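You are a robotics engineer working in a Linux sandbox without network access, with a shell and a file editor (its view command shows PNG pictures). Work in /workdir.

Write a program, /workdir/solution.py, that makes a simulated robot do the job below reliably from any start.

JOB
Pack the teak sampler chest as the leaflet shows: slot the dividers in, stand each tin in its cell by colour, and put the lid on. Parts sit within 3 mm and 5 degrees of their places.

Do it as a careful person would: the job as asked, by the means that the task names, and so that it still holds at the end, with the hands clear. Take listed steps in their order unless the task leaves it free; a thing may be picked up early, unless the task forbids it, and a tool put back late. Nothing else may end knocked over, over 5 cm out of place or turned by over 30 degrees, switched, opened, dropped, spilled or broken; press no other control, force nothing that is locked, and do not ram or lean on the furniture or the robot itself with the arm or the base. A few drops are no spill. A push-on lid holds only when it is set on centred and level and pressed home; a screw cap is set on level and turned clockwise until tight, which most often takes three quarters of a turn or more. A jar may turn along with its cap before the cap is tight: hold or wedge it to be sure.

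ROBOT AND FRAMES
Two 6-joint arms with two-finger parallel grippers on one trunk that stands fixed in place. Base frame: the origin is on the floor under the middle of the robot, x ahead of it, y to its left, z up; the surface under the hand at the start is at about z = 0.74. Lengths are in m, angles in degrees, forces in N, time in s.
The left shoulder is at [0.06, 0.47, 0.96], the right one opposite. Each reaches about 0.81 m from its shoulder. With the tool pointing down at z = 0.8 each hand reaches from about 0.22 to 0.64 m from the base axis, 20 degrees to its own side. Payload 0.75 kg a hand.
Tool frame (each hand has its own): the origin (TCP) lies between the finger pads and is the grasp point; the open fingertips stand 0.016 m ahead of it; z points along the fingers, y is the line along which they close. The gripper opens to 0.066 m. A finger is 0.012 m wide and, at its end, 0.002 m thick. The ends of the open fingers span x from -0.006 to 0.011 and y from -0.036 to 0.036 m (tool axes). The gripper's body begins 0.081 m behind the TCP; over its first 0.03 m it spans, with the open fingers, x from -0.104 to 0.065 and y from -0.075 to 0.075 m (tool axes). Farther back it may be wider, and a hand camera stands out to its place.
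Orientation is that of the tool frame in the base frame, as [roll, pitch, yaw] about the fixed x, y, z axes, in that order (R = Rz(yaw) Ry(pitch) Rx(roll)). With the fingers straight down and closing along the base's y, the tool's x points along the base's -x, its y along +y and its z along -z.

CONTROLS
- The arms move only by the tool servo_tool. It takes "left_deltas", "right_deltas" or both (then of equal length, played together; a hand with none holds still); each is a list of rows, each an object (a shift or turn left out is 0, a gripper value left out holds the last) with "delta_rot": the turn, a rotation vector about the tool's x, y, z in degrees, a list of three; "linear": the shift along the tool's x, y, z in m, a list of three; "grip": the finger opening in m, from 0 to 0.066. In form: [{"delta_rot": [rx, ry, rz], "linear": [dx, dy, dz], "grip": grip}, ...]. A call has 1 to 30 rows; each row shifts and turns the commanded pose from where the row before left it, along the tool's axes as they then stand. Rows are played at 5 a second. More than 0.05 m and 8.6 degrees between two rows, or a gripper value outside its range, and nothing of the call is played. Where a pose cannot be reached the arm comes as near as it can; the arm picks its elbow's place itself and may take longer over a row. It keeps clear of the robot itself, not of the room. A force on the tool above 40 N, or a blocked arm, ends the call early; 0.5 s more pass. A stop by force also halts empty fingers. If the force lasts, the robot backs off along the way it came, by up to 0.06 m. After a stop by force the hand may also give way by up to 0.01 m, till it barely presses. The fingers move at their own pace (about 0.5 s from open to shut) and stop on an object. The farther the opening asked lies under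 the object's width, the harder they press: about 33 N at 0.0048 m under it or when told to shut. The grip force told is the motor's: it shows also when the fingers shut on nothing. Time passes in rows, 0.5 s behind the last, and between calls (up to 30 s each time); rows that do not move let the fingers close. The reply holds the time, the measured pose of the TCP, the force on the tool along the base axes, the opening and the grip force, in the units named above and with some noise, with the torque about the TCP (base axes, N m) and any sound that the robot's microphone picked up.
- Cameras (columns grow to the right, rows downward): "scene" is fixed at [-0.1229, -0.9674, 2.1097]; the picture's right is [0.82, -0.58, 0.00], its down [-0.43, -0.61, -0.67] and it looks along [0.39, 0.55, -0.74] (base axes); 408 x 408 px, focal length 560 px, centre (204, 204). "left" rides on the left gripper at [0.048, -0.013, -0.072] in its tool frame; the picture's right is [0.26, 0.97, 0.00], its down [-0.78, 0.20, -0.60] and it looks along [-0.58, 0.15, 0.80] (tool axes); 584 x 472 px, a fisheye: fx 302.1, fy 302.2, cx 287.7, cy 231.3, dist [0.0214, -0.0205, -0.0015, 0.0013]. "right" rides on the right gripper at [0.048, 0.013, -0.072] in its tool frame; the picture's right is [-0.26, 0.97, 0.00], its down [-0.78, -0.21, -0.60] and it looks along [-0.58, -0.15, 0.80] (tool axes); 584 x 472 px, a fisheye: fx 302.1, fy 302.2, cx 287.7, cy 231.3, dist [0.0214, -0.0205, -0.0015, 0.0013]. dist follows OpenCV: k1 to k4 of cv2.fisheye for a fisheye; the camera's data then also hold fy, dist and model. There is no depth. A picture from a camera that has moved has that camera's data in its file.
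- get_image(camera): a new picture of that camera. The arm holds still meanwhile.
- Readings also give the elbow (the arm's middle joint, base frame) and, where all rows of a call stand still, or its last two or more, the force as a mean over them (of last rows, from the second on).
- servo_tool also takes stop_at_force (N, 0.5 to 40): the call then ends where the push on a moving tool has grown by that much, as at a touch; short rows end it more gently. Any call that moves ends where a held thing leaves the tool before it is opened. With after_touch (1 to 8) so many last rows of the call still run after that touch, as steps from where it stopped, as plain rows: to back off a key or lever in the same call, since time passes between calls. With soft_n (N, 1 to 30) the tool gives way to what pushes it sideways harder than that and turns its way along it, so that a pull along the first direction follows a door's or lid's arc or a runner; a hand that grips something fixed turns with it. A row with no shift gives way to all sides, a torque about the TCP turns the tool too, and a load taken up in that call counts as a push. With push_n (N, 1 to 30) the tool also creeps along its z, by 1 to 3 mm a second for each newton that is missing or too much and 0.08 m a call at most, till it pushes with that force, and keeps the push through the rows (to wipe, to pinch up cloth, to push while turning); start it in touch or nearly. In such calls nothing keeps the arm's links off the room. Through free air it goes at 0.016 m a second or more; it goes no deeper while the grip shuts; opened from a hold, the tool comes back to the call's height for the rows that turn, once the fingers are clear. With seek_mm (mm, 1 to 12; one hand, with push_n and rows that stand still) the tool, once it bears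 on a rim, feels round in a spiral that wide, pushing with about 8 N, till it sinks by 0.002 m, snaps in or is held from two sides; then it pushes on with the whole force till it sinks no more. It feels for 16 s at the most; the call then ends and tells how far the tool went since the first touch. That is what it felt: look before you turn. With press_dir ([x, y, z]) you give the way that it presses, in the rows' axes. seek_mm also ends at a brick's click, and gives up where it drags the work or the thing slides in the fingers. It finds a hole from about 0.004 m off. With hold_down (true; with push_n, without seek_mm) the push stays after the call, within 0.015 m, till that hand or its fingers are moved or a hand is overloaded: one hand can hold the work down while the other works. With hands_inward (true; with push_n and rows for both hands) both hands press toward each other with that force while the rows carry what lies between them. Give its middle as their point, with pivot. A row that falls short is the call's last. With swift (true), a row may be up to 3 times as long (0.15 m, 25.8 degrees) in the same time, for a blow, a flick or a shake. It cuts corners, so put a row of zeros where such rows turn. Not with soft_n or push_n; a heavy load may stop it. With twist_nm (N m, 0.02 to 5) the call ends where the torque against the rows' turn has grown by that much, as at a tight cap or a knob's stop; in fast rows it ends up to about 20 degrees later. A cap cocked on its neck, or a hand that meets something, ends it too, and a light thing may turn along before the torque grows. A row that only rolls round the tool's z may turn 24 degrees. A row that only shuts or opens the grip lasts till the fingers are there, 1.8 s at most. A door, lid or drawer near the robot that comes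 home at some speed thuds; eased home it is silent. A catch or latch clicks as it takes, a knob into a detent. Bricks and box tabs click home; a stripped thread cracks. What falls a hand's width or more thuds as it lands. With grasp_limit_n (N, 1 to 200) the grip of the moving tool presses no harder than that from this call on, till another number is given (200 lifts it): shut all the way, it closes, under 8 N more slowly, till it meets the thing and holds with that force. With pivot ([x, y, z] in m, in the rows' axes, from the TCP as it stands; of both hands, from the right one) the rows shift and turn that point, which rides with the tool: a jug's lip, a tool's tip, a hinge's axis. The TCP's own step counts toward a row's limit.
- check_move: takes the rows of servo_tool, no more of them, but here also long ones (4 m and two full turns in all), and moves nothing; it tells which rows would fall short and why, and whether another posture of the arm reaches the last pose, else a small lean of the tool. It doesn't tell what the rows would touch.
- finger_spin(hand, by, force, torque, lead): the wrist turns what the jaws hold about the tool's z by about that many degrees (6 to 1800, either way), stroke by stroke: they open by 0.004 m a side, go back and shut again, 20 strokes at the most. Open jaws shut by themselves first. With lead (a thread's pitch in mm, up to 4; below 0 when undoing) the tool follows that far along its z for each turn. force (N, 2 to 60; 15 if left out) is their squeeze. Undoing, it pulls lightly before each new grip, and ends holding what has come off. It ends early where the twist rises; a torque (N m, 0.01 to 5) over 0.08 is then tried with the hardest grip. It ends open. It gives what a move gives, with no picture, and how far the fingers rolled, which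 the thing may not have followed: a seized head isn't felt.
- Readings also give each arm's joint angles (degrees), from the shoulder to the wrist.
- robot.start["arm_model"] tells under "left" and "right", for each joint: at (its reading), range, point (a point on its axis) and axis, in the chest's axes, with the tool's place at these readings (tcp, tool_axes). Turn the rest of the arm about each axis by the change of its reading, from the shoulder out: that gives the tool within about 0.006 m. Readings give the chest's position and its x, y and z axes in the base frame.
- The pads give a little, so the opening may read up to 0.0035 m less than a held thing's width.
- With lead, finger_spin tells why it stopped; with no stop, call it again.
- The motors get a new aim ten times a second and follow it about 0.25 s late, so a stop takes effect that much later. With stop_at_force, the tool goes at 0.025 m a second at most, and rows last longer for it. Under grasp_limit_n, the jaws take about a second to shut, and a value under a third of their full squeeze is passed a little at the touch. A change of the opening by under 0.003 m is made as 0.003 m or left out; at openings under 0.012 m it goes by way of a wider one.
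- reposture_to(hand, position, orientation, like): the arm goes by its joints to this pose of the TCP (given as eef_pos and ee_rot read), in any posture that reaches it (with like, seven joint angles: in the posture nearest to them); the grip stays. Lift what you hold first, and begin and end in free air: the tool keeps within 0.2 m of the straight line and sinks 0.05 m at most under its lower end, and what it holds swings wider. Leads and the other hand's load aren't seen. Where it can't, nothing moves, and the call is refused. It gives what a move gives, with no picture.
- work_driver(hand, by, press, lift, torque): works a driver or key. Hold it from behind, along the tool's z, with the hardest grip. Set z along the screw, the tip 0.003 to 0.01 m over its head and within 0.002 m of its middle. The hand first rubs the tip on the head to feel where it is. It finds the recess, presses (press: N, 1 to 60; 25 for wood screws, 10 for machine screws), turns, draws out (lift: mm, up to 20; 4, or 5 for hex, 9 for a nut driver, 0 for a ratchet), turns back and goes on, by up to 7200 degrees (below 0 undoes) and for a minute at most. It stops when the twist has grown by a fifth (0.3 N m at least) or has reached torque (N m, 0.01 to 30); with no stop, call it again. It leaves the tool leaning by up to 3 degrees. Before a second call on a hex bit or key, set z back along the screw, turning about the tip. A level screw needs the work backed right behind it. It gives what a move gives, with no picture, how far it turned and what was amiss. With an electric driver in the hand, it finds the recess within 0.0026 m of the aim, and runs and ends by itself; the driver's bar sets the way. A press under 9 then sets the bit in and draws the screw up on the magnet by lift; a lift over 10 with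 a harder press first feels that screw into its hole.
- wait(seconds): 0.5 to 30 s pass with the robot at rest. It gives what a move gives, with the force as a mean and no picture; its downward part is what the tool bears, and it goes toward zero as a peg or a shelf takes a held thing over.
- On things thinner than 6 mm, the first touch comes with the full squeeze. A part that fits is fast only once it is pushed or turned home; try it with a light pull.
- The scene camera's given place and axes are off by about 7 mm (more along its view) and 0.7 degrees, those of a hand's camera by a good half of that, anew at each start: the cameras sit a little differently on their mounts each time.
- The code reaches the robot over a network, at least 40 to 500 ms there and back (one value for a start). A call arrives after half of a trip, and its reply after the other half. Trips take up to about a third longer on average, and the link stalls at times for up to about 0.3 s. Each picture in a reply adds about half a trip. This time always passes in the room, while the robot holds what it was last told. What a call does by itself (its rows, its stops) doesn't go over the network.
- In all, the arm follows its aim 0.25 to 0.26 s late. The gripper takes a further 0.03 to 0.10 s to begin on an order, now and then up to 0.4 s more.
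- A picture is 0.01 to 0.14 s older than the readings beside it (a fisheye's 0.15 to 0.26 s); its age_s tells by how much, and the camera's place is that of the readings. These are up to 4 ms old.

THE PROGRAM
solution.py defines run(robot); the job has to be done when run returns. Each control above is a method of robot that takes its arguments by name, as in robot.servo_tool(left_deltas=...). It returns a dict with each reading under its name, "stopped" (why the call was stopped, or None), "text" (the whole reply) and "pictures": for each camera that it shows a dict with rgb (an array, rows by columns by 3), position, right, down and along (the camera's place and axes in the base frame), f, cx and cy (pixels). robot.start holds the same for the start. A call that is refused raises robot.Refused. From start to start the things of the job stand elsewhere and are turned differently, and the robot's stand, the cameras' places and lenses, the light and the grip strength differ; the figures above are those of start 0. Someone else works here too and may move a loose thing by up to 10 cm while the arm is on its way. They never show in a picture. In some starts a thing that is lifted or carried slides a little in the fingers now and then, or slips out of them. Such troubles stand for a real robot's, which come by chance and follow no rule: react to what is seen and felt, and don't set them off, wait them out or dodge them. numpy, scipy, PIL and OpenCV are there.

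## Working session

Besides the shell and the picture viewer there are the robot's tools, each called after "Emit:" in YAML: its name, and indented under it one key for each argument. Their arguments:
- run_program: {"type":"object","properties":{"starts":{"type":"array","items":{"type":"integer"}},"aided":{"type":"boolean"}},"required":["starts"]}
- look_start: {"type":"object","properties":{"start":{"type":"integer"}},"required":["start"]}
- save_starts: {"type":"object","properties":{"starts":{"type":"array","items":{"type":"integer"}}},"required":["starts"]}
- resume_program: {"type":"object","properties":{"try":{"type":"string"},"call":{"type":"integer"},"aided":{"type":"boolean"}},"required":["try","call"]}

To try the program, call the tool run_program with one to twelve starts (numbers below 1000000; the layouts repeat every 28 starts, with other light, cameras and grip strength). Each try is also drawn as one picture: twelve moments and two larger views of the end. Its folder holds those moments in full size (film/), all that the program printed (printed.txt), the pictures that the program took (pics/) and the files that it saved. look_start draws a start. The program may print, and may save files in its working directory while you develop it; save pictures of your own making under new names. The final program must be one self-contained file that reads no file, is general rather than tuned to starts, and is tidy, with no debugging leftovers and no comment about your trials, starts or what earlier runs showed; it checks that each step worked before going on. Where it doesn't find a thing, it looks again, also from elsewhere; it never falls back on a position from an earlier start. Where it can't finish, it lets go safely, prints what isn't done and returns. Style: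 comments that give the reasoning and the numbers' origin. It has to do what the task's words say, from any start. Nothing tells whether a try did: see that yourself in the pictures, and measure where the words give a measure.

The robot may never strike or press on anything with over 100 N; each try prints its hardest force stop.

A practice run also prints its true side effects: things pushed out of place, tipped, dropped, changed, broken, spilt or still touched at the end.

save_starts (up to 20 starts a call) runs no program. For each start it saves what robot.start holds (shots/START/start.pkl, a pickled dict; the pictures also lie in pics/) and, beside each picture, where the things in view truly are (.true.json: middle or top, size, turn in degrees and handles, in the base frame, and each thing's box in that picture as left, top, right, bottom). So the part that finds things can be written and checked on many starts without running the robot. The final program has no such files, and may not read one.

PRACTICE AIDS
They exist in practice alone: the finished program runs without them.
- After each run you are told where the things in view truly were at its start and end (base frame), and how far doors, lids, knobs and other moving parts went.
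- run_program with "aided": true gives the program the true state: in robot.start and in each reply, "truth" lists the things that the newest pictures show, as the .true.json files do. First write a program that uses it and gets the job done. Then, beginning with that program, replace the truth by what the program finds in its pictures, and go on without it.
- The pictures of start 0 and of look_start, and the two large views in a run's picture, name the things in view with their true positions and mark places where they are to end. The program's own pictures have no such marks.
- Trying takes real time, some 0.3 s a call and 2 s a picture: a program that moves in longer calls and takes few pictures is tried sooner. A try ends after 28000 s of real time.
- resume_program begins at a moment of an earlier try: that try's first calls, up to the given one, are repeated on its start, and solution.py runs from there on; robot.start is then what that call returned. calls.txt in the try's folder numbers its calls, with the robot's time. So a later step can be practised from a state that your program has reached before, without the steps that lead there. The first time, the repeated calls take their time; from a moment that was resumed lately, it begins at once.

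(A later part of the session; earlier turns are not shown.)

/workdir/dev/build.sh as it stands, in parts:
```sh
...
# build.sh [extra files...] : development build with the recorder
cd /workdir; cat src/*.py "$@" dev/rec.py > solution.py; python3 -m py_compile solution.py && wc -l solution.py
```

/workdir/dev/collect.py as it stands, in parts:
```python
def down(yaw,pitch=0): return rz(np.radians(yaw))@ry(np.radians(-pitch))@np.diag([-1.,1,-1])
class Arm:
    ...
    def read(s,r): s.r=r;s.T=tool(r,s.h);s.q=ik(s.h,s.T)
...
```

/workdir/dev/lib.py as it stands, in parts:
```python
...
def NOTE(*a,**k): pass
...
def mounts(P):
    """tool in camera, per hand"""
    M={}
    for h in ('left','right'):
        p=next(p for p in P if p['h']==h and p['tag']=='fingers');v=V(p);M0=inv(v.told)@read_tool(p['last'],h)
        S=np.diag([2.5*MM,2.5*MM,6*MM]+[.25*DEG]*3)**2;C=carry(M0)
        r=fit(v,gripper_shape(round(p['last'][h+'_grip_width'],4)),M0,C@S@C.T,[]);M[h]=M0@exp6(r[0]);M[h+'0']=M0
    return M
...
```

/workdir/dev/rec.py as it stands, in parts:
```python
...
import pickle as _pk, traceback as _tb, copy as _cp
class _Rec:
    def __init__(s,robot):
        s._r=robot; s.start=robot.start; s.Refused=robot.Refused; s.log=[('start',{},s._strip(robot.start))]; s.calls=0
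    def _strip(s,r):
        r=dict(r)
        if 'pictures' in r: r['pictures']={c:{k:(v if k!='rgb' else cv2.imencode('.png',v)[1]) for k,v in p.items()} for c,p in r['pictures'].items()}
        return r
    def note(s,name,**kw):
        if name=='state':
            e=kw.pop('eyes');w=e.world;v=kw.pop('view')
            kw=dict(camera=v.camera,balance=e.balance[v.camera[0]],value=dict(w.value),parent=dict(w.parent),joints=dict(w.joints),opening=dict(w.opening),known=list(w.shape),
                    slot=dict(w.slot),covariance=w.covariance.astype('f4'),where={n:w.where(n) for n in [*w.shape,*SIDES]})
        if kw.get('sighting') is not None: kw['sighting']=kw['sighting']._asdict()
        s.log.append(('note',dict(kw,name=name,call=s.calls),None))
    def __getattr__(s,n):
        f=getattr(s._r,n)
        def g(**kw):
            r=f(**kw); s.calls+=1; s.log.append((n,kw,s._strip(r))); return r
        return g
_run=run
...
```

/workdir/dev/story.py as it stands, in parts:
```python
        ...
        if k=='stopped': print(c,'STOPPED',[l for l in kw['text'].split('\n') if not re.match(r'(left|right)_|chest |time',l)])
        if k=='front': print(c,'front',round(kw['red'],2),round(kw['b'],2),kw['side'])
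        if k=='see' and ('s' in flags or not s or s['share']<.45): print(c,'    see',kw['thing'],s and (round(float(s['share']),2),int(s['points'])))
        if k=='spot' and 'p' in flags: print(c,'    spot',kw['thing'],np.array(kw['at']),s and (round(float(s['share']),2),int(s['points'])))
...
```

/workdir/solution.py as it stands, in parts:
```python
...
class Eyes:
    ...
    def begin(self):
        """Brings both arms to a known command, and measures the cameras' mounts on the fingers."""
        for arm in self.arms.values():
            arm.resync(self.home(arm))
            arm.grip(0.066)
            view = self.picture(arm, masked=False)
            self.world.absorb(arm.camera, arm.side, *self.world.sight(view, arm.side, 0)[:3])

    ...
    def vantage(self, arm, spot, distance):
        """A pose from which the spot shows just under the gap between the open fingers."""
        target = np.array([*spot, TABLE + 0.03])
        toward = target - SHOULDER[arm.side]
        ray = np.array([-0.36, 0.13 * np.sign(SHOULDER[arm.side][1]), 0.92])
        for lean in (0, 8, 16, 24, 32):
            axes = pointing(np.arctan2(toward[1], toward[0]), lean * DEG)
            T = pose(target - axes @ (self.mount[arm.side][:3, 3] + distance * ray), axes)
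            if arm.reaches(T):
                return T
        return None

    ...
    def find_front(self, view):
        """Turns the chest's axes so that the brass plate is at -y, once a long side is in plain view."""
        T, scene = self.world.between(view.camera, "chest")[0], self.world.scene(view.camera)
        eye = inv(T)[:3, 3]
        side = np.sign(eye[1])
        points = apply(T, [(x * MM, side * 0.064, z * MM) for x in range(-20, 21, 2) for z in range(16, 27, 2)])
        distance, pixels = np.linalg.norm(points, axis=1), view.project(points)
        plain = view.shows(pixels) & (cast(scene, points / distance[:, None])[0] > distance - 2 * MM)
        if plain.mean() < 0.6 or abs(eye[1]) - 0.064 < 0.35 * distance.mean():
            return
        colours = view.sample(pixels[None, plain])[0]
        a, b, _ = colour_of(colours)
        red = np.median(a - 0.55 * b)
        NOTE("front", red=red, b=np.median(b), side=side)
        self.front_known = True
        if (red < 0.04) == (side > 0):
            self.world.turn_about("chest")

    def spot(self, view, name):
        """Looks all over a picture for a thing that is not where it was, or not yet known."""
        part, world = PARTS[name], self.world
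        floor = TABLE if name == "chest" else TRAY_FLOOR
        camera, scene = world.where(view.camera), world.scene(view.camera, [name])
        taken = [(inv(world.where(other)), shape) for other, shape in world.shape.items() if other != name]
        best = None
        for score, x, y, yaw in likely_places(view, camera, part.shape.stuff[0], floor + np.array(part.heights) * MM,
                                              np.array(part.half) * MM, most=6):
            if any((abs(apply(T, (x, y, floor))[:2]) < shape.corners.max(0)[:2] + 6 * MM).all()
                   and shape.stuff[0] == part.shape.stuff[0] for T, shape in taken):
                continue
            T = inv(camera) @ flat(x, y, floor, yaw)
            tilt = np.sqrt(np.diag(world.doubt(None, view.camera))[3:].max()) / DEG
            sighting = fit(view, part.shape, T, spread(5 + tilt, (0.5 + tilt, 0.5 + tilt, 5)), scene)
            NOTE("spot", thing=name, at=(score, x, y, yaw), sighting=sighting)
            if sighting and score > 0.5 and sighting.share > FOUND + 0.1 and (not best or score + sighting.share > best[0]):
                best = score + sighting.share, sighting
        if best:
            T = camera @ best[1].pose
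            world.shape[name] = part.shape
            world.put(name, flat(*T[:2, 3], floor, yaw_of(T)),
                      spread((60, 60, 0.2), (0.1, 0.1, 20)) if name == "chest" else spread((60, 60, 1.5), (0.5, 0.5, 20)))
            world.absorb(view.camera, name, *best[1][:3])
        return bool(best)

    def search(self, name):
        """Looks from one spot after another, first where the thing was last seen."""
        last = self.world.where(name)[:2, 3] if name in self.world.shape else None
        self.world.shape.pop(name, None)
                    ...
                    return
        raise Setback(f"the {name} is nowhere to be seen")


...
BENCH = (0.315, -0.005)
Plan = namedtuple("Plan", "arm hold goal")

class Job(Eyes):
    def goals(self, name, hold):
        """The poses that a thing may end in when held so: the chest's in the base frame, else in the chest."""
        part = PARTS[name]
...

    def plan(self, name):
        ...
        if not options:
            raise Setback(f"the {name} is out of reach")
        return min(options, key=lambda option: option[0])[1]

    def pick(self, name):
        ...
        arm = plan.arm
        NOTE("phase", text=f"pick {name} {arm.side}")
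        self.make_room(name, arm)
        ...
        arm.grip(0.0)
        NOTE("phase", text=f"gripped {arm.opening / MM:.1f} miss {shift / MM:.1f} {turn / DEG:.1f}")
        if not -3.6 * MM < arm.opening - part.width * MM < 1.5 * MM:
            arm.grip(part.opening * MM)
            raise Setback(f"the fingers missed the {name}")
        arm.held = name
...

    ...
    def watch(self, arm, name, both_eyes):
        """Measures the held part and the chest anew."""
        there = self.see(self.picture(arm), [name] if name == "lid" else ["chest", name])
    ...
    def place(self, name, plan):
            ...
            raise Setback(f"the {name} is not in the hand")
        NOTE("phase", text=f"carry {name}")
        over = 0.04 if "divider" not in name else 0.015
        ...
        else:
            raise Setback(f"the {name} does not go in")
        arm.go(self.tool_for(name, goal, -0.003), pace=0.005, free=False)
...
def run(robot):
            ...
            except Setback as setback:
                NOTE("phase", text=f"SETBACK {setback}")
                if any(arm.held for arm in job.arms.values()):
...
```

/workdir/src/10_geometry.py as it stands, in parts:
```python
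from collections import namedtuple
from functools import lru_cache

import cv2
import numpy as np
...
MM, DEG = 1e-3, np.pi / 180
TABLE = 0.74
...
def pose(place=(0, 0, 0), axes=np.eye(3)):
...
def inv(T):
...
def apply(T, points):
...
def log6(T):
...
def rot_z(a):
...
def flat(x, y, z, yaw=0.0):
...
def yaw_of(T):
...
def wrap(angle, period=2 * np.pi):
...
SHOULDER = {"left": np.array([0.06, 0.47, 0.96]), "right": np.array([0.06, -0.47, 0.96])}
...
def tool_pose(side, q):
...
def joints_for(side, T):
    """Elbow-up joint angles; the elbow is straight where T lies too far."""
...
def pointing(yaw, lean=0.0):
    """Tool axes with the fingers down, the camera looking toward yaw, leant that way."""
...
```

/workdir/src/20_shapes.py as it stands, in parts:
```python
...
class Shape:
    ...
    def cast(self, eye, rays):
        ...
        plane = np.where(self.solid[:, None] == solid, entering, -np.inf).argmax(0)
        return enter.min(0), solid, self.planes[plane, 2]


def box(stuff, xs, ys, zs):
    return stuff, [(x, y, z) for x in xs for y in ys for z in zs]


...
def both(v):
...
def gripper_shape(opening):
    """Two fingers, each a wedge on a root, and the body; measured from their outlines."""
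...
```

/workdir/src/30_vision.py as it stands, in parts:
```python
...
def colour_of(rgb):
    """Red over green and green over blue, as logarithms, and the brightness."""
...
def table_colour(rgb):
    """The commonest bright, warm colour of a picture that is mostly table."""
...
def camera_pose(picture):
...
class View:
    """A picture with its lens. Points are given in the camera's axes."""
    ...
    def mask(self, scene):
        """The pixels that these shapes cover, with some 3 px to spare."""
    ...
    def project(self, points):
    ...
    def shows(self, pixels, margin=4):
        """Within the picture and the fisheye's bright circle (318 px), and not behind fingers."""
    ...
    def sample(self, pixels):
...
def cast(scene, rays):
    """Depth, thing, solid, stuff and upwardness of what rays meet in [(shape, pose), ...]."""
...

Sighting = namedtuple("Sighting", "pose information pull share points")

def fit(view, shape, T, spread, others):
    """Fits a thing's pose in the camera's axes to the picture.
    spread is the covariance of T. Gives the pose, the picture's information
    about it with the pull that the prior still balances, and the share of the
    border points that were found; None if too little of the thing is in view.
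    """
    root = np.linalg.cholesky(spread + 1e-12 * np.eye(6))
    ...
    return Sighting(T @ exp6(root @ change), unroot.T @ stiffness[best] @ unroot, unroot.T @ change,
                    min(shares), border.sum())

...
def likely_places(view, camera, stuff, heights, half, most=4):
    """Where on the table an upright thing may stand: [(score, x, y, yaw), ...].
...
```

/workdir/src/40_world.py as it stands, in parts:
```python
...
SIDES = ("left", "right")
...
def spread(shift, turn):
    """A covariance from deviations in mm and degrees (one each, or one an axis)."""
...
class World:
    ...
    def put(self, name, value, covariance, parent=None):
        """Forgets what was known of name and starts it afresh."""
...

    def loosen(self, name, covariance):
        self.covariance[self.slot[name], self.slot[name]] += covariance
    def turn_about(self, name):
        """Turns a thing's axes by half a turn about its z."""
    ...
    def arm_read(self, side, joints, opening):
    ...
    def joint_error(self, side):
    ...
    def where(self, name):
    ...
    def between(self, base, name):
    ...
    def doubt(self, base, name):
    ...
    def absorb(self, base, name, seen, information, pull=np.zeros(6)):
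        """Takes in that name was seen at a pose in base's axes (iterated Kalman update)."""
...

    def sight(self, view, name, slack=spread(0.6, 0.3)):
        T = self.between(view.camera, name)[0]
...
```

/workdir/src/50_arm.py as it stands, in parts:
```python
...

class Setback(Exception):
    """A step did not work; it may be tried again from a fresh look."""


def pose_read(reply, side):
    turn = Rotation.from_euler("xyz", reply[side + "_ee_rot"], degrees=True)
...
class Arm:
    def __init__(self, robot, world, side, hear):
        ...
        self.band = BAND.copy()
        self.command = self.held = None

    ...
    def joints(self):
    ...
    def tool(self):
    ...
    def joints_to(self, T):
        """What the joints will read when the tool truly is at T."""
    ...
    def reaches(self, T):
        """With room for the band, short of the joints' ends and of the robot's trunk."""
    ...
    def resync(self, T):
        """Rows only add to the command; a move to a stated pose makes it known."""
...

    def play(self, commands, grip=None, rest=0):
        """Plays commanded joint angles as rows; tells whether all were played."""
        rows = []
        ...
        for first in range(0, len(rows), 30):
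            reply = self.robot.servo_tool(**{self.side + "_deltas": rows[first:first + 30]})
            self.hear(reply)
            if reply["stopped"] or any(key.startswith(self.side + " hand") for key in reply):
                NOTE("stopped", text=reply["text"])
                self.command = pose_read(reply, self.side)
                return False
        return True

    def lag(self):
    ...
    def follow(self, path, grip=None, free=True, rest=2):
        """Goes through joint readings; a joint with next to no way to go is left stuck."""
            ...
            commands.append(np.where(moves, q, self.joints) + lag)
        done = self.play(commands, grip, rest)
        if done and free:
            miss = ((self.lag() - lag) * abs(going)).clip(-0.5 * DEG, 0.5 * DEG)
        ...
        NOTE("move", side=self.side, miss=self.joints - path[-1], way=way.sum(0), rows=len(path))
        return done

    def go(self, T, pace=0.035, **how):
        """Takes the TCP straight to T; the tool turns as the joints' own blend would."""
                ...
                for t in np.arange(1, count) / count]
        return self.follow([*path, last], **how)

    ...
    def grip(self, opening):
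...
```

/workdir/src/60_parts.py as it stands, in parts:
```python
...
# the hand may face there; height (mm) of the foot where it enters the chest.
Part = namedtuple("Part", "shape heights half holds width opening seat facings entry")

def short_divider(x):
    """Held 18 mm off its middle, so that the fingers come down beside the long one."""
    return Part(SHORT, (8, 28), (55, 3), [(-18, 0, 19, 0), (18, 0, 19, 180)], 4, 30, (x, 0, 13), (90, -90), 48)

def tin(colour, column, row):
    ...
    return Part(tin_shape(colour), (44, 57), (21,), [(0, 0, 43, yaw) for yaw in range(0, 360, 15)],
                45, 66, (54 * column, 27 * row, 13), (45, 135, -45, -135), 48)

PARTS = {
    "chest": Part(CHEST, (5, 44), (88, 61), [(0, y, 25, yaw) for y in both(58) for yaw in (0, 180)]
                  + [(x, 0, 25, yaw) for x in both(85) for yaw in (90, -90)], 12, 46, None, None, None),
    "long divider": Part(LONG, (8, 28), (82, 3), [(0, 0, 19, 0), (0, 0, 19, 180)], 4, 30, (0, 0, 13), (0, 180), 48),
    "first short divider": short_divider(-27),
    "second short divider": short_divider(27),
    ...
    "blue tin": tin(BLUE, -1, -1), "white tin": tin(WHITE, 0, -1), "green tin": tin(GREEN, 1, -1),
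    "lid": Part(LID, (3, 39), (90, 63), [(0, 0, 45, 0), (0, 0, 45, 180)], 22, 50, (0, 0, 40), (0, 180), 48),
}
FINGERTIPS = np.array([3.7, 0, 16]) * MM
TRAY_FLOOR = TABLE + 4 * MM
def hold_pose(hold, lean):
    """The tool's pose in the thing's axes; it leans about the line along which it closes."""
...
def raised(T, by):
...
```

View /workdir/out/t.png

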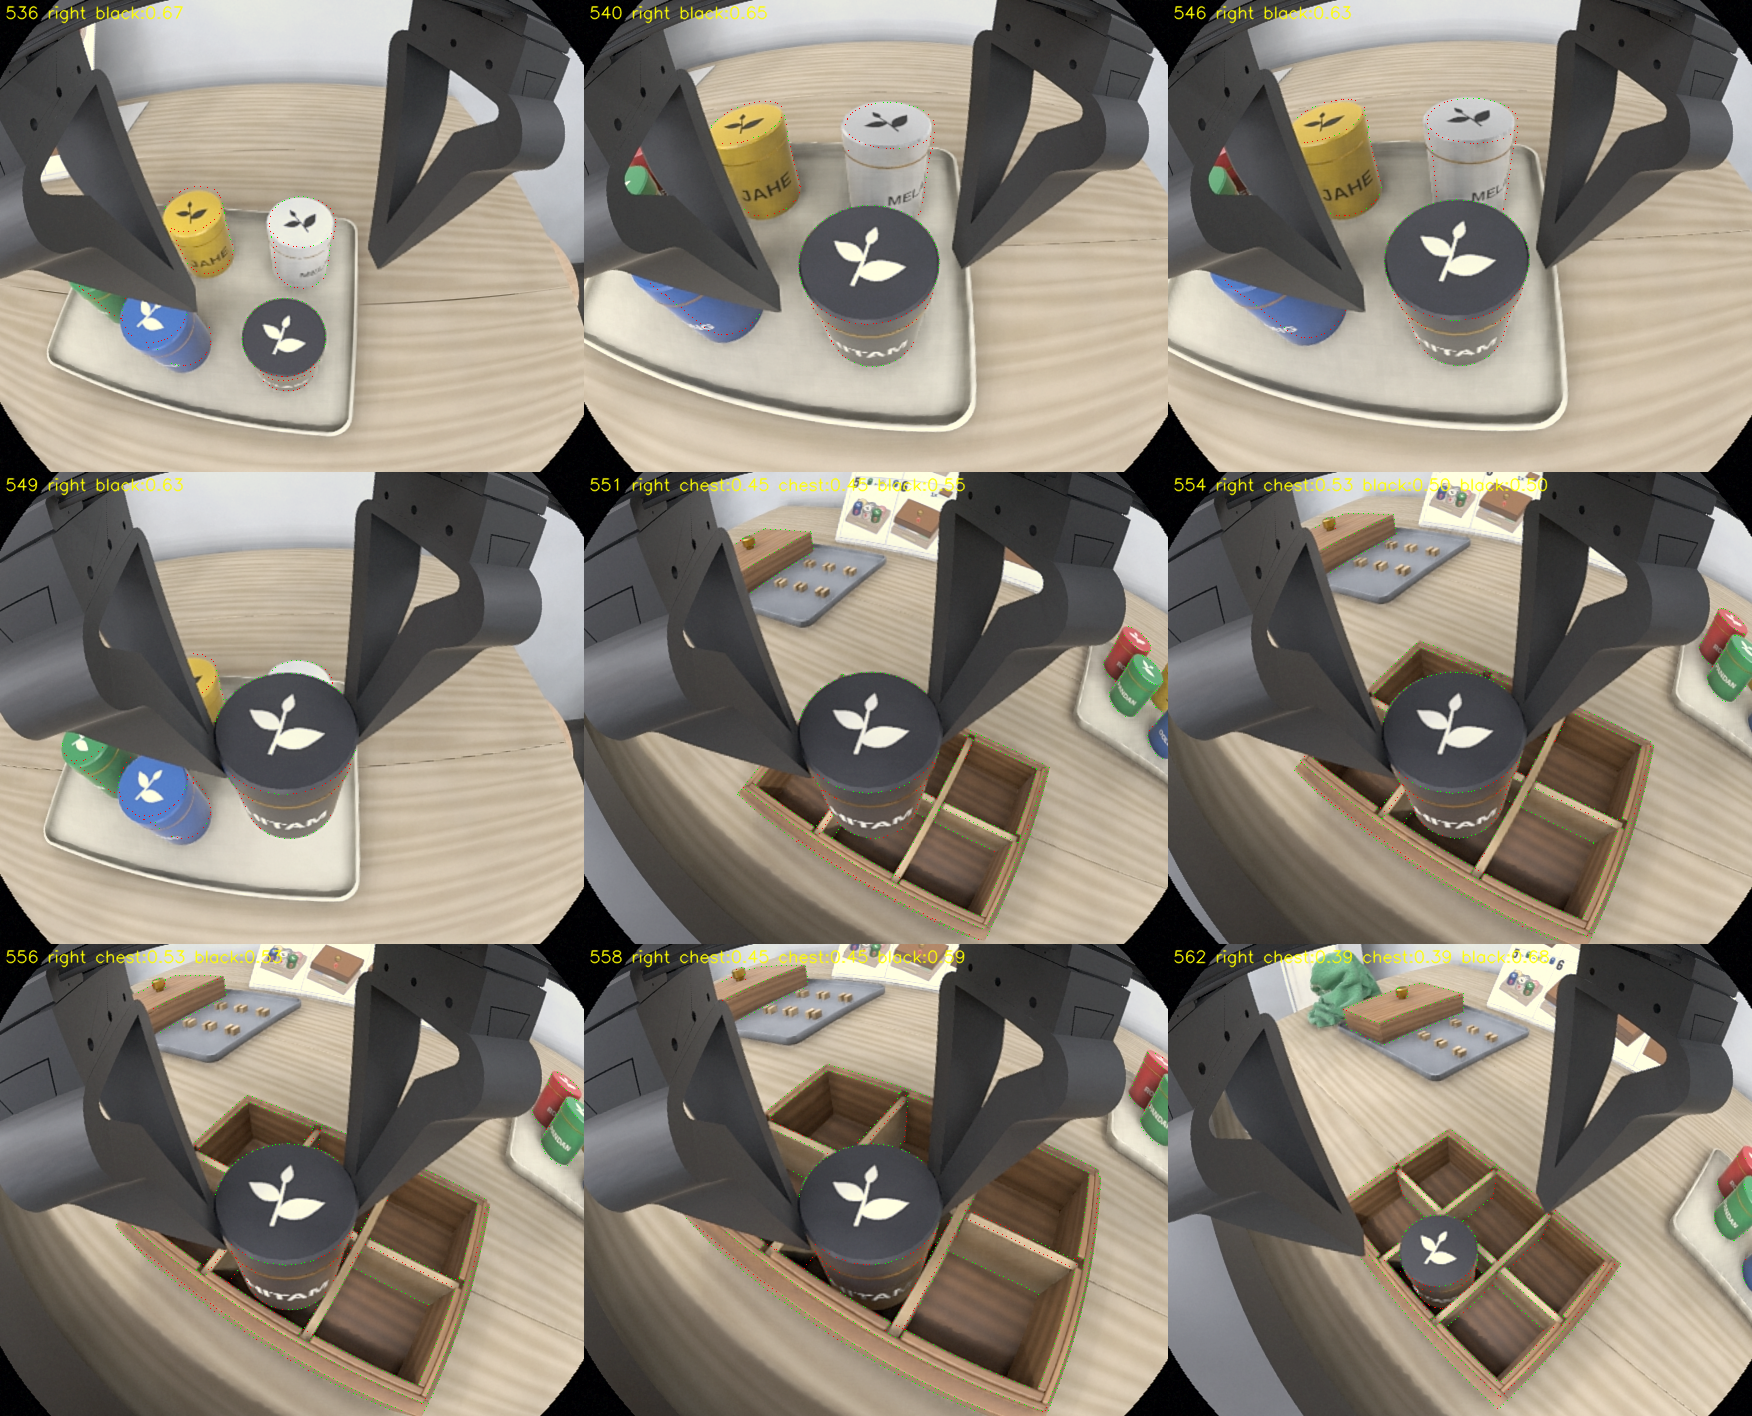

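```bash
cd /workdir; python3 - <<'EOF'
def sub(f,a,b,n=1):
    s=open(f).read();assert s.count(a)>=1,(f,a);open(f,'w').write(s.replace(a,b) if n==0 else s.replace(a,b,n))
sub('src/20_shapes.py','''        return enter.min(0), solid, self.planes[plane, 2]
''','''        return enter.min(0), solid, self.planes[plane, 2]

    def gap(self, points):
        """How far at least the nearest of these points lies outside."""
        return np.maximum.reduceat(self.planes[:, :3] @ points.T + self.planes[:, 3:], self.first).min()
''')
sub('src/30_vision.py','"pose information pull share points")','"pose information pull share least points")')
sub('src/30_vision.py','''                    min(shares), border.sum())''','''                    support[best, border].mean(), min(shares), border.sum())''')
sub('src/30_vision.py','''    about it with the pull that the prior still balances, and the share of the
    border points that were found; None if too little of the thing is in view.''','''    about it with the pull that the prior still balances, and the share of the
    border points that were found, of all and of its least found stuff; None if
    too little of the thing is in view.''')
sub('src/50_arm.py','''    def play(self, commands, grip=None, rest=0):
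        """Plays commanded joint angles as rows; tells whether all were played."""''','''    def serve(self, rows, **options):
        """One call; after a stop, or a push of the robot's own, the command is made known again."""
        reply = self.robot.servo_tool(**{self.side + "_deltas": rows}, **options)
        self.hear(reply)
        stopped = reply["stopped"] or any(key.startswith(self.side + " hand") for key in reply)
        if stopped or options:
            NOTE("stopped", text=reply["text"])
            self.resync(tool_pose(self.side, self.joints + self.band.mean(0)))
        if self.held and self.opening < self.width / 2:
            name, self.held = self.held, None
            self.world.lose(name)
            raise Setback(f"the {name} slipped out of the fingers")
        if stopped:
            raise Setback(f"the {self.side} arm was stopped")

    def play(self, commands, grip=None, rest=0):
        """Plays commanded joint angles as rows."""''')
sub('src/50_arm.py','''            reply = self.robot.servo_tool(**{self.side + "_deltas": rows[first:first + 30]})
            self.hear(reply)
            if reply["stopped"] or any(key.startswith(self.side + " hand") for key in reply):
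                NOTE("stopped", text=reply["text"])
                self.command = pose_read(reply, self.side)
                return False
        return True
''','''            self.serve(rows[first:first + 30])
''')
sub('src/50_arm.py','''        done = self.play(commands, grip, rest)
        if done and free:''','''        self.play(commands, grip, rest)
        if free:''')
sub('src/50_arm.py','''        return done
''','')
sub('src/50_arm.py','        return self.follow([*path, last], **how)','        self.follow([*path, last], **how)')
sub('src/50_arm.py','self.command = self.held = None','self.command = self.held = self.width = None')
sub('src/40_world.py','''    def loosen(self''','''    def lose(self, name):
        """Keeps of a thing only where it last was, as a place to begin the search."""
        self.put(name, self.where(name), spread(1, 1))
        self.shape.pop(name, None)

    def loosen(self''')
sub('src/40_world.py','''    def sight(self''','''    def room(self, tool, opening, without):
        """The least gap between a gripper at this pose and the things."""
        points = apply(tool, gripper_shape(opening).points[::5])
        return min([shape.gap(apply(inv(self.where(name)), points))
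                    for name, shape in self.shape.items() if name != without], default=1.0)

    def sight(self''')
sub('dev/rec.py','''        def g(**kw):
''','''        def g(**kw):
            if s.calls>LIMIT: raise RuntimeError('call limit')
''')
sub('dev/rec.py','class _Rec:','LIMIT=520\nclass _Rec:')
EOF
cat > src/70_eyes.py <<'EOF'


# ---------------------------------------------------------------------------
# Looking for things and at them
# ---------------------------------------------------------------------------

OVER_ALL = 0.828    # clears the tallest things: the lid's knob (0.806) and a tin in its cell (0.811)
CLEAR = 0.86        # so does an empty hand with its TCP at this height, uncalibrated as it may be
FOUND = 0.36        # share of its outline that a thing shows at least where it really is
# Spots to look at; between them they cover the table in reach.
SPOTS = [(0.55, 0.02), (0.55, -0.27), (0.55, 0.3), (0.35, -0.02), (0.36, -0.25), (0.36, 0.25),
         (0.5, -0.47), (0.5, 0.47), (0.55, -0.12), (0.55, 0.14)]


class Eyes:
    def __init__(self, robot):
        self.robot, self.world = robot, World()
        self.arms = {side: Arm(robot, self.world, side, self.hear) for side in SIDES}
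        self.hear(robot.start)
        self.mount, self.balance, self.front_known = {}, {}, False
        for side, arm in self.arms.items():
            self.mount[side] = inv(pose_read(robot.start, side)) @ camera_pose(robot.start["pictures"][side])
            self.world.put(arm.camera, self.mount[side], spread((3, 3, 6), 0.25), side)

    def hear(self, reply):
        for side in SIDES:
            self.world.arm_read(side, joints_for(side, pose_read(reply, side)), reply[side + "_grip_width"])

    def other(self, arm):
        return self.arms["left" if arm.side == "right" else "right"]

    def on(self, parent):
        """The known things that lie in the chest or, for None, about the table."""
        return [name for name in self.world.shape if self.world.parent[name] == parent]

    def picture(self, arm, masked=True):
        picture = self.robot.get_image(camera=arm.side)["pictures"][arm.side]
        if arm.side not in self.balance:
            self.balance[arm.side] = table_colour(picture["rgb"])
        view = View(arm.camera, picture, self.balance[arm.side])
        if masked:
            view.clear = ~view.mask(self.world.scene(arm.camera, without=PARTS))
        return view

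    def home(self, arm):
        return pose((0.27, np.sign(SHOULDER[arm.side][1]) * 0.33, 0.94), pointing(0))

    def begin(self):
        """Brings both arms to a known command, and measures the cameras' mounts on the fingers."""
        for arm in self.arms.values():
            arm.resync(self.home(arm))
            arm.grip(WIDE)
            view = self.picture(arm, masked=False)
            self.world.absorb(arm.camera, arm.side, *self.world.sight(view, arm.side, 0)[:3])

    def rise(self, arm):
        """Goes straight up till the hand, and what it holds, can pass over everything."""
        lack = CLEAR - arm.tool[2, 3]
        if arm.held:
            lack = OVER_ALL - apply(self.world.where(arm.held), PARTS[arm.held].shape.corners)[:, 2].min()
        if lack > 0.006:
            arm.go(raised(arm.tool, lack), pace=0.015, free=False)
        return arm.tool[2, 3] + min(lack, 0)

    def travel(self, arm, T):
        """Up, across and down; an empty hand opens on the way."""
        how = {"pace": 0.025} if arm.held else {"grip": WIDE}
        if np.linalg.norm(T[:2, 3] - arm.tool[:2, 3]) > 0.02 or arm.miss(T)[1] > 15 * DEG:
            height = self.rise(arm)
            if T[2, 3] < height - 0.006:
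                arm.go(raised(T, height - T[2, 3]), **how)
        arm.go(T, **how)

    def park(self, arm):
        if arm.miss(self.home(arm))[0] > 0.03:
            self.travel(arm, self.home(arm))

    def vantage(self, arm, spot, distance):
        """A pose from which the spot shows just under the gap between the open fingers."""
        target = np.array([*spot, TABLE + 0.03])
        toward = target - SHOULDER[arm.side]
        ray = np.array([-0.36, 0.13 * np.sign(SHOULDER[arm.side][1]), 0.92])
        for lean in (0, 8, 16, 24, 32):
            axes = pointing(np.arctan2(toward[1], toward[0]), lean * DEG)
            T = pose(target - axes @ (self.mount[arm.side][:3, 3] + distance * ray), axes)
            if arm.reaches(T):
                return T
        return None

    def look_at(self, spot, distance, arm=None):
        """A view of a spot by this hand, else by the nearest empty one; None if neither gets there."""
        for arm in [arm] if arm else sorted(self.arms.values(), key=lambda a: -spot[1] * SHOULDER[a.side][1]):
            T = self.vantage(arm, spot, distance)
            if T is not None and not arm.held:
                if np.linalg.norm(self.other(arm).tool[:2, 3] - T[:2, 3]) < 0.3:
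                    self.park(self.other(arm))
                self.travel(arm, T)
                return self.picture(arm)
        return None

    def see(self, view, names):
        """Fits the named things where they are thought to be: {name: whether it is there} for those in view."""
        world, there = self.world, {}
        for name in names:
            sighting = world.sight(view, name)
            if sighting and sighting.share < FOUND + 0.14:
                # It may have been nudged, or have slid in the fingers.
                slack = spread(6, 5) if world.parent[name] else spread((8, 8, 1.5), (0.5, 0.5, 5))
                wider = world.sight(view, name, slack)
                if wider and wider.share > max(FOUND, sighting.share) + 0.12:
                    NOTE("phase", text=f"    wider {name} {sighting.share:.2f} {wider.share:.2f} {(log6(inv(world.between(view.camera, name)[0]) @ wider.pose) / np.repeat([MM, DEG], 3)).round(1)}")
                    world.loosen(name, slack)
                    sighting = wider
            NOTE("see", thing=name, sighting=sighting, before=world.between(view.camera, name)[0])
            if sighting and sighting.share > FOUND:
                world.absorb(view.camera, name, *sighting[:3])
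            if sighting:
                there[name] = sighting.share > FOUND
        if there.get("chest") and not self.front_known:
            self.find_front(view)
        NOTE("state", eyes=self, view=view)
        return there

    def find_front(self, view):
        """Turns the chest's axes so that the brass plate is at -y, once a long side is in plain view."""
        T, scene = self.world.between(view.camera, "chest")[0], self.world.scene(view.camera)
        eye = inv(T)[:3, 3]
        side = np.sign(eye[1])
        points = apply(T, [(x * MM, side * 0.064, z * MM) for x in range(-20, 21, 2) for z in range(16, 27, 2)])
        distance, pixels = np.linalg.norm(points, axis=1), view.project(points)
        plain = view.shows(pixels) & (cast(scene, points / distance[:, None])[0] > distance - 2 * MM)
        if plain.mean() < 0.6 or abs(eye[1]) - 0.064 < 0.35 * distance.mean():
            return
        colours = view.sample(pixels[None, plain])[0]
        a, b, _ = colour_of(colours)
        red = np.median(a - 0.55 * b)
        NOTE("front", red=red, b=np.median(b), side=side)
        self.front_known = True
        if (red < 0.02) == (side > 0):
            self.world.turn_about("chest")

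    def spot(self, view, name, within=1.0):
        """Looks all over a picture for a thing that is not where it was, or not yet known."""
        part, world = PARTS[name], self.world
        last = world.where(name) if name in world.value else None
        inside = self.on("chest") if name == "chest" else []
        floor = TABLE if name == "chest" else TRAY_FLOOR
        camera, scene = world.where(view.camera), world.scene(view.camera, [name, *inside])
        tilt = np.sqrt(np.diag(world.doubt(None, view.camera))[3:].max()) / DEG
        twins = [other for other, shape in world.shape.items() if other != name and shape.stuff[0] == part.shape.stuff[0]]
        best, merit = None, 0
        for score, x, y, yaw in likely_places(view, camera, part.shape.stuff[0], floor + np.array(part.heights) * MM,
                                              np.array(part.half) * MM, most=6):
            if (score < 0.5 or last is not None and np.linalg.norm(last[:2, 3] - (x, y)) > within or any(
                    (abs(apply(inv(world.where(twin)), (x, y, floor))) < world.shape[twin].corners.max(0) + 6 * MM)[:2].all()
                    for twin in twins)):
                continue
            if last is not None:
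                yaw = yaw_of(last) + wrap(yaw - yaw_of(last), np.pi)
            T = inv(camera) @ flat(x, y, floor, yaw)
            sighting = fit(view, part.shape, T, spread(5 + tilt, (0.5 + tilt, 0.5 + tilt, 5)),
                           scene + [(world.shape[other], T @ world.value[other]) for other in inside])
            NOTE("spot", thing=name, at=(score, x, y, yaw), sighting=sighting)
            # Lid and empty chest are told apart by the knob and the grooves.
            share = sighting and (sighting.share if inside else sighting.least)
            if sighting and share > FOUND + 0.1 and score + share > merit:
                best, merit = sighting, score + share
        if best:
            T = camera @ best.pose
            world.shape[name] = part.shape
            world.put(name, flat(*T[:2, 3], floor, yaw_of(T)),
                      spread((60, 60, 0.2), (0.1, 0.1, 20)) if name == "chest" else spread((60, 60, 1.5), (0.5, 0.5, 20)))
            world.absorb(view.camera, name, *best[:3])
            NOTE("phase", text=f"    spotted {name} {world.where(name)[:3, 3].round(3)} {merit:.2f}")
        return bool(best)

    def survey(self, view):
        """Checks all that lies about; gives what was seen, and whether any of it had been moved."""
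        for name in self.on(None):
            self.world.loosen(name, spread((1, 1, 0), (0, 0, 0.5)))
        there = self.see(view, self.on(None))
        moved = [name for name in there if not there[name] and self.spot(view, name, within=0.13)]
        NOTE("state", eyes=self, view=view)
        return there | dict.fromkeys(moved, True), bool(moved)

    def search(self, name):
        """Looks at one spot after another, first where the thing was last seen."""
        world, spots = self.world, SPOTS
        NOTE("phase", text=f"search {name}")
        if name in world.value:
            world.lose(name)
            last = world.where(name)[:2, 3]
            spots = [last, *sorted(SPOTS, key=lambda spot: np.linalg.norm(spot - last))]
        for distance in (0.32, 0.25):
            for spot in spots:
                view = self.look_at(spot, distance)
                if view is None:
                    continue
                self.survey(view)
                for missing in sorted(PARTS, key=lambda n: n != "lid"):
                    if missing not in world.shape:
                        self.spot(view, missing)
                NOTE("state", eyes=self, view=view)
                if name in world.shape:
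                    return
        raise Defeat(f"the {name} is nowhere to be seen")
EOF
cat > src/80_job.py <<'EOF'


# ---------------------------------------------------------------------------
# The job
# ---------------------------------------------------------------------------

# Where both arms reach every cell; the chest lies across, well onto the table.
BENCH = (0.315, -0.005)
Plan = namedtuple("Plan", "arm hold goal")


class Job(Eyes):
    def goals(self, name, hold):
        """The poses that a thing may end in when held so: the chest's in the base frame, else in the chest."""
        part = PARTS[name]
        if name == "chest":
            return [flat(*BENCH, TABLE, yaw) for yaw in both(np.pi / 2)]
        return [flat(*np.array(part.seat) * MM, (facing - hold[3]) * DEG) for facing in part.facings]

    def plan(self, name):
        """The arm, hold and goal with the least lean and twist that reach, and leave the fingers room."""
        part, world = PARTS[name], self.world
        start, options = world.where(name), []
        base, rise = (np.eye(4), 0.03) if name == "chest" else (world.where("chest"), 0.075)
        for arm, hold, lean in product(self.arms.values(), part.holds, range(0, 41, 4)):
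            G = hold_pose(hold, lean)
            if not all(arm.reaches(raised(start @ G, z)) for z in (0, 0.08)):
                continue
            first = joints_for(arm.side, start @ G) / DEG
            for goal in self.goals(name, hold):
                if all(arm.reaches(raised(base @ goal @ G, z)) for z in (0, rise)):
                    last = joints_for(arm.side, base @ goal @ G) / DEG
                    cost = lean + (abs(first[5]) + abs(last[5])) / 15 + 0.4 * max(0, 45 - min(first[2], last[2]))
                    if name == "chest":
                        cost += abs(last[5] - first[5] - last[0] + first[0]) / 8 + 6 * (hold[1] == 0)
                    options.append((cost, Plan(arm, G, goal)))
        best, least = None, np.inf
        for cost, plan in sorted(options, key=lambda option: option[0]):
            if cost < least:
                gaps = [world.room(T @ plan.hold, part.opening * MM, name) for T in (start, base @ plan.goal)]
                cost += 8 * max(0, 8 - gaps[0] / MM) + 8 * max(0, 3 - gaps[1] / MM)
                if cost < least:
                    best, least = plan, cost
                    NOTE("plan", text=f"{plan.arm.side} cost {cost:.0f} gaps {np.round(gaps, 3)} lean {np.arccos(-plan.hold[2, 2]) / DEG:.0f}")
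        if best is None:
            raise Defeat(f"the {name} is out of reach")
        return best

    def post(self, arm):
        """Stations the free hand where its camera sees two sides of the chest, clear of the other."""
        chest, sign = self.world.where("chest")[:2, 3], np.sign(SHOULDER[arm.side][1])
        for facing in -sign * np.array([130, 115, 100, 85, 70]) * DEG:
            T = pose((*(chest - 0.235 * rot_z(facing)[:2, 0]), 0.85), pointing(facing + sign * 3 * DEG, 12 * DEG))
            if arm.reaches(T):
                if arm.miss(T)[0] > 0.02:
                    self.travel(arm, T)
                return

    def pick(self, name):
        """Closes on a thing, looking at it and its neighbours at each stage of the way down."""
        part, world = PARTS[name], self.world
        if name not in world.shape:
            self.search(name)
        plan = self.plan(name)
        arm = plan.arm
        NOTE("phase", text=f"pick {name} {arm.side}")
        if part.watched and np.linalg.norm(world.where(name)[:2, 3] - self.other(arm).tool[:2, 3]) > 0.3:
            self.post(self.other(arm))
        else:
            self.park(self.other(arm))
        top = part.shape.corners[:, 2].max() - apply(plan.hold, FINGERTIPS)[2]
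        self.travel(arm, raised(world.where(name) @ plan.hold, 0.08))
        world.loosen(name, spread((3, 3, 0), (0, 0, 2)))
        for above, tolerance in ((top + 0.014, 2 * part.leeway * MM), (0, part.leeway * MM)):
            for _ in range(4):
                self.check(arm, name, around=above > 0)
                shift, turn = arm.miss(raised(world.where(name) @ plan.hold, above))
                if shift < tolerance and turn < tolerance / MM * DEG:
                    break
                arm.go(raised(world.where(name) @ plan.hold, above), pace=0.012, grip=part.opening * MM)
                world.loosen(name, spread((0.5, 0.5, 0), (0, 0, 0.3)))
            if above > 0:
                arm.go(world.where(name) @ plan.hold, pace=0.012)
        held = world.between(arm.side, name)[0]
        arm.grip(0.0)
        NOTE("phase", text=f"  gripped {arm.opening / MM:.1f} miss {shift / MM:.1f} {turn / DEG:.1f}")
        # The pads give by up to 3.5 mm.
        if not max(part.width - 3.6, 1) < arm.opening / MM < part.width + 1.5:
            arm.grip(part.opening * MM)
            raise Setback(f"the fingers missed the {name}")
        arm.held, arm.width = name, arm.opening
        held[1, 3] -= apply(held, apply(plan.hold, FINGERTIPS))[1]
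        world.put(name, held, spread(1.0, 1.5), arm.side)
        return plan

    def check(self, arm, name, around):
        view = self.picture(arm)
        there, moved = self.survey(view) if around and name in self.on(None) else (self.see(view, [name]), False)
        if not there.get(name):
            self.world.lose(name)
        if moved or not there.get(name):
            raise Setback(f"the {name} or a neighbour has been moved")

    def let_go(self, arm, opening):
        arm.held = None
        arm.grip(opening)
        arm.go(raised(arm.tool, 0.055), pace=0.012, free=False, grip=None)

    def chest_on_bench(self):
        chest = self.world.where("chest")
        return np.linalg.norm(chest[:2, 3] - BENCH) < 0.02 and abs(wrap(yaw_of(chest) - np.pi / 2, np.pi)) < 8 * DEG

    def fetch_chest(self, plan):
        """Moves the chest, held by a wall and just clear of the table, to the bench."""
        world, (arm, _, goal) = self.world, plan
        start, G = arm.tool, inv(world.value["chest"])
        arm.go(raised(start, 0.025), pace=0.01, free=False)
        # Its corners would sweep the trays if it were turned before it is out from between them.
        arm.go(pose((min(0, 0.37 - world.where("chest")[0, 3]), 0, 0.025)) @ start, pace=0.02, free=False)
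        arm.go(raised(goal @ G, 0.025), pace=0.02, free=False)
        arm.go(raised(goal @ G, 0.002), pace=0.008, free=False)
        T = world.where("chest")
        world.put("chest", flat(*T[:2, 3], TABLE, yaw_of(T)), spread((8, 8, 0.2), (0.1, 0.1, 5)))
        self.let_go(arm, 0.04)
        self.inspect(arm)

    def inspect(self, arm=None):
        """Looks down into the chest; gives what shows there."""
        view = self.look_at(self.world.where("chest")[:2, 3], 0.22, arm)
        self.world.loosen("chest", spread((3, 3, 0), (0, 0, 2)))
        there = self.see(view, ["chest", *self.on("chest")]) if view else {}
        if not there.get("chest"):
            self.world.lose("chest")
            raise Setback("the chest has been moved")
        return there

    def ready_chest(self):
        if "chest" not in self.world.shape:
            self.search("chest")
        if not self.on("chest") and not self.chest_on_bench():
            self.fetch_chest(self.pick("chest"))
        for arm in self.arms["right"], self.arms["left"]:
            if not self.front_known:
                self.park(self.other(arm))
                self.post(arm)
                self.see(self.picture(arm), ["chest"])
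        if not self.front_known:
            self.world.lose("chest")
            raise Setback("the chest's front does not show")

    def watch(self, arm, name, both_eyes):
        """Measures the held part and the chest anew."""
        there = self.see(self.picture(arm), [name] if name == "lid" else ["chest", name])
        if both_eyes:
            second = self.see(self.picture(self.other(arm)), ["chest", name])
            there = {thing: there.get(thing) or second.get(thing) for thing in ("chest", name)}
        if not there.get("chest"):
            self.world.lose("chest")
            raise Setback("the chest has been moved")
        if not there.get(name):
            raise Setback(f"the {name} does not show in the hand")

    def off_seat(self, name, goal):
        return log6(inv(goal) @ self.world.between("chest", name)[0])

    def height_of(self, name, goal):
        """How high the highest corner of a part's foot stands over its seat."""
        off = self.off_seat(name, goal)
        return off[2] + PARTS[name].shape.corners.max(0)[:2] @ abs(off[[4, 3]])

    def tool_for(self, name, goal, above):
        return self.world.where("chest") @ raised(goal, above) @ inv(self.world.value[name])

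    def dip(self, name, plan, level, tight):
        """Lines a part up just over a level and takes it down through that by the shoulder alone.

        The other joints stick and slip by some 0.7 mm at each move; left
        alone they hold, and the shoulder's arc is known beforehand.
        """
        part, world, (arm, _, goal) = PARTS[name], self.world, plan
        reach = part.shape.corners.max(0)[1::-1] * part.watched
        for step in range(10):
            q = arm.joints_to(self.tool_for(name, goal, level))
            q[1] -= 0.55 * DEG
            if abs(q[1] - arm.joints[1]) < 0.15 * DEG:
                q[1] = arm.joints[1]
            arm.follow([q])
            self.watch(arm, name, part.watched and (step == 0 or name == "lid"))
            target, true = world.where("chest") @ raised(goal, level), arm.joints + world.joint_error(arm.side)
            now, then = [log6(inv(target) @ tool_pose(arm.side, true + [0, d, 0, 0, 0, 0]) @ world.value[name])
                         for d in (0, DEG)]
            degrees = now[2] / (now[2] - then[2])
            entry = now + degrees * (then - now)
            miss = abs(entry[:2]) + reach * abs(entry[5])
            NOTE("phase", text=f"  hover {now[2] / MM:.1f} entry {(entry[:2] / MM).round(2)} {(entry[3:] / DEG).round(2)} miss {(miss / MM).round(2)}")
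            if (miss < np.array(tight) * MM * (1 + 0.1 * step)).all():
                break
        arm.follow([arm.joints + [0, (degrees + 0.6) * DEG * t, 0, 0, 0, 0] for t in (0.33, 0.67, 1)], free=False)
        self.feel(arm, name)
        NOTE("phase", text=f"  dipped to {level / MM:.1f}: {self.height_of(name, goal) / MM:.1f} {(self.off_seat(name, goal) / np.repeat([MM, DEG], 3)).round(1)}")

    def feel(self, arm, name):
        """Looks again after a move in which the part or the chest may have given way."""
        self.world.loosen(name, spread(0.5, 1))
        self.world.loosen("chest", spread((0.7, 0.7, 0), (0, 0, 0.4)))
        self.watch(arm, name, PARTS[name].watched)

    def place(self, name, plan):
        part, world, (arm, _, goal) = PARTS[name], self.world, plan
        level = (part.entry - part.seat[2]) * MM
        self.rise(arm)
        if "chest" not in world.shape:
            self.search("chest")
        if part.watched:
            self.post(self.other(arm))
        world.loosen(name, spread(1, 2))
        self.see(self.picture(arm), [name])
        NOTE("phase", text=f"carry {name}")
        self.travel(arm, self.tool_for(name, goal, OVER_ALL - TABLE - part.seat[2] * MM))
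        world.loosen(name, spread(1, 1))
        world.loosen("chest", spread((2, 2, 0), (0, 0, 1)))
        self.watch(arm, name, part.watched)
        arm.go(self.tool_for(name, goal, level + 0.012), pace=0.008)
        for _ in range(6):
            self.dip(name, plan, level, part.tight)
            if self.height_of(name, goal) < level - 1 * MM:
                if "tin" in name:
                    arm.go(self.tool_for(name, goal, 0.006), pace=0.006, free=False)
                    self.dip(name, plan, 0, (0.8, 0.8))
                else:
                    arm.go(self.tool_for(name, goal, -0.003), pace=0.005, free=False)
                    self.feel(arm, name)
                    NOTE("phase", text=f"  pushed {self.height_of(name, goal) / MM:.1f} {(self.off_seat(name, goal) / np.repeat([MM, DEG], 3)).round(1)}")
                if self.height_of(name, goal) < 2 * MM:
                    break
                level = self.height_of(name, goal)
            arm.go(raised(arm.tool, 0.005), free=False)
        else:
            raise Setback(f"the {name} does not go in")
        world.put(name, goal @ pose(self.off_seat(name, goal)[:3] * (1, 1, 0)), spread(1.5, 1), "chest")
        self.let_go(arm, min(part.opening, part.width + 16) * MM)
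        there = self.see(self.picture(self.other(arm)), ["chest", name]) if name == "lid" else self.inspect(arm)
        NOTE("phase", text=f"  final {[n for n in there if not there[n]]} {(self.off_seat(name, goal) / np.repeat([MM, DEG], 3)).round(1)}")

    def put_in(self, name):
        plan = None
        for _ in range(8):
            try:
                if not (plan and plan.arm.held):
                    for arm in self.arms.values():
                        if arm.held:
                            raise Defeat(f"the {arm.held} is still in the hand")
                    self.ready_chest()
                    plan = self.pick(name)
                return self.place(name, plan)
            except Setback as setback:
                NOTE("phase", text=f"SETBACK {setback}")
        raise Defeat(f"the {name} could not be put in")


def run(robot):
    job = Job(robot)
    job.begin()
    try:
        for name in list(PARTS)[1:]:
            job.put_in(name)
    except Defeat as defeat:
        print(defeat)
    for arm in job.arms.values():
        job.park(arm)
EOF
python3 - <<'EOF'
def sub(f,a,b,n=1):
    f='/workdir/'+f;s=open(f).read();assert s.count(a)>=1,(f,a);open(f,'w').write(s.replace(a,b) if n==0 else s.replace(a,b,n))
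sub('src/10_geometry.py','from functools import lru_cache\n','from functools import lru_cache\nfrom itertools import product\n')
sub('src/50_arm.py','''def pose_read(''','''class Defeat(Exception):
    """The job cannot be finished."""


def pose_read(''')
sub('src/50_arm.py','''

class Setback''','''WIDE = 0.066


class Setback''')
sub('src/60_parts.py','"shape heights half holds width opening seat facings entry")','"shape heights half holds width opening leeway seat facings entry tight watched")')
sub('src/60_parts.py','4, 30, (x, 0, 13), (90, -90), 48)','4, 30, 1.5,\n                (x, 0, 13), (90, -90), 48, (0.6, 0.35), True)')
sub('src/60_parts.py','45, 66, (54 * column, 27 * row, 13), (45, 135, -45, -135), 48)','45, 66, 2.5, (54 * column, 27 * row, 13), (45, 135, -45, -135), 48, (1.8, 1.8), False)')
sub('src/60_parts.py','12, 46, None, None, None)','12, 46, 4, None, None, None, None, False)')
sub('src/60_parts.py','4, 30, (0, 0, 13), (0, 180), 48)','4, 30, 1.5,\n                         (0, 0, 13), (0, 180), 48, (0.7, 0.35), True)')
sub('src/60_parts.py','22, 50, (0, 0, 40), (0, 180), 48)','22, 50, 1.5,\n                (0, 0, 40), (0, 180), 48, (0.5, 0.5), True)')
sub('dev/story.py',"        if k=='front'","        if k=='plan' and 'l' in flags: print(c,'    plan',kw['text'])\n        if k=='front'")
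sub('dev/story.py',"('s' in flags or not s or s['share']<.45)","('s' in flags or s and s['share']<.4 and 'w' in flags)")
EOF
bash dev/build.sh
```

```text
1332 solution.py
```

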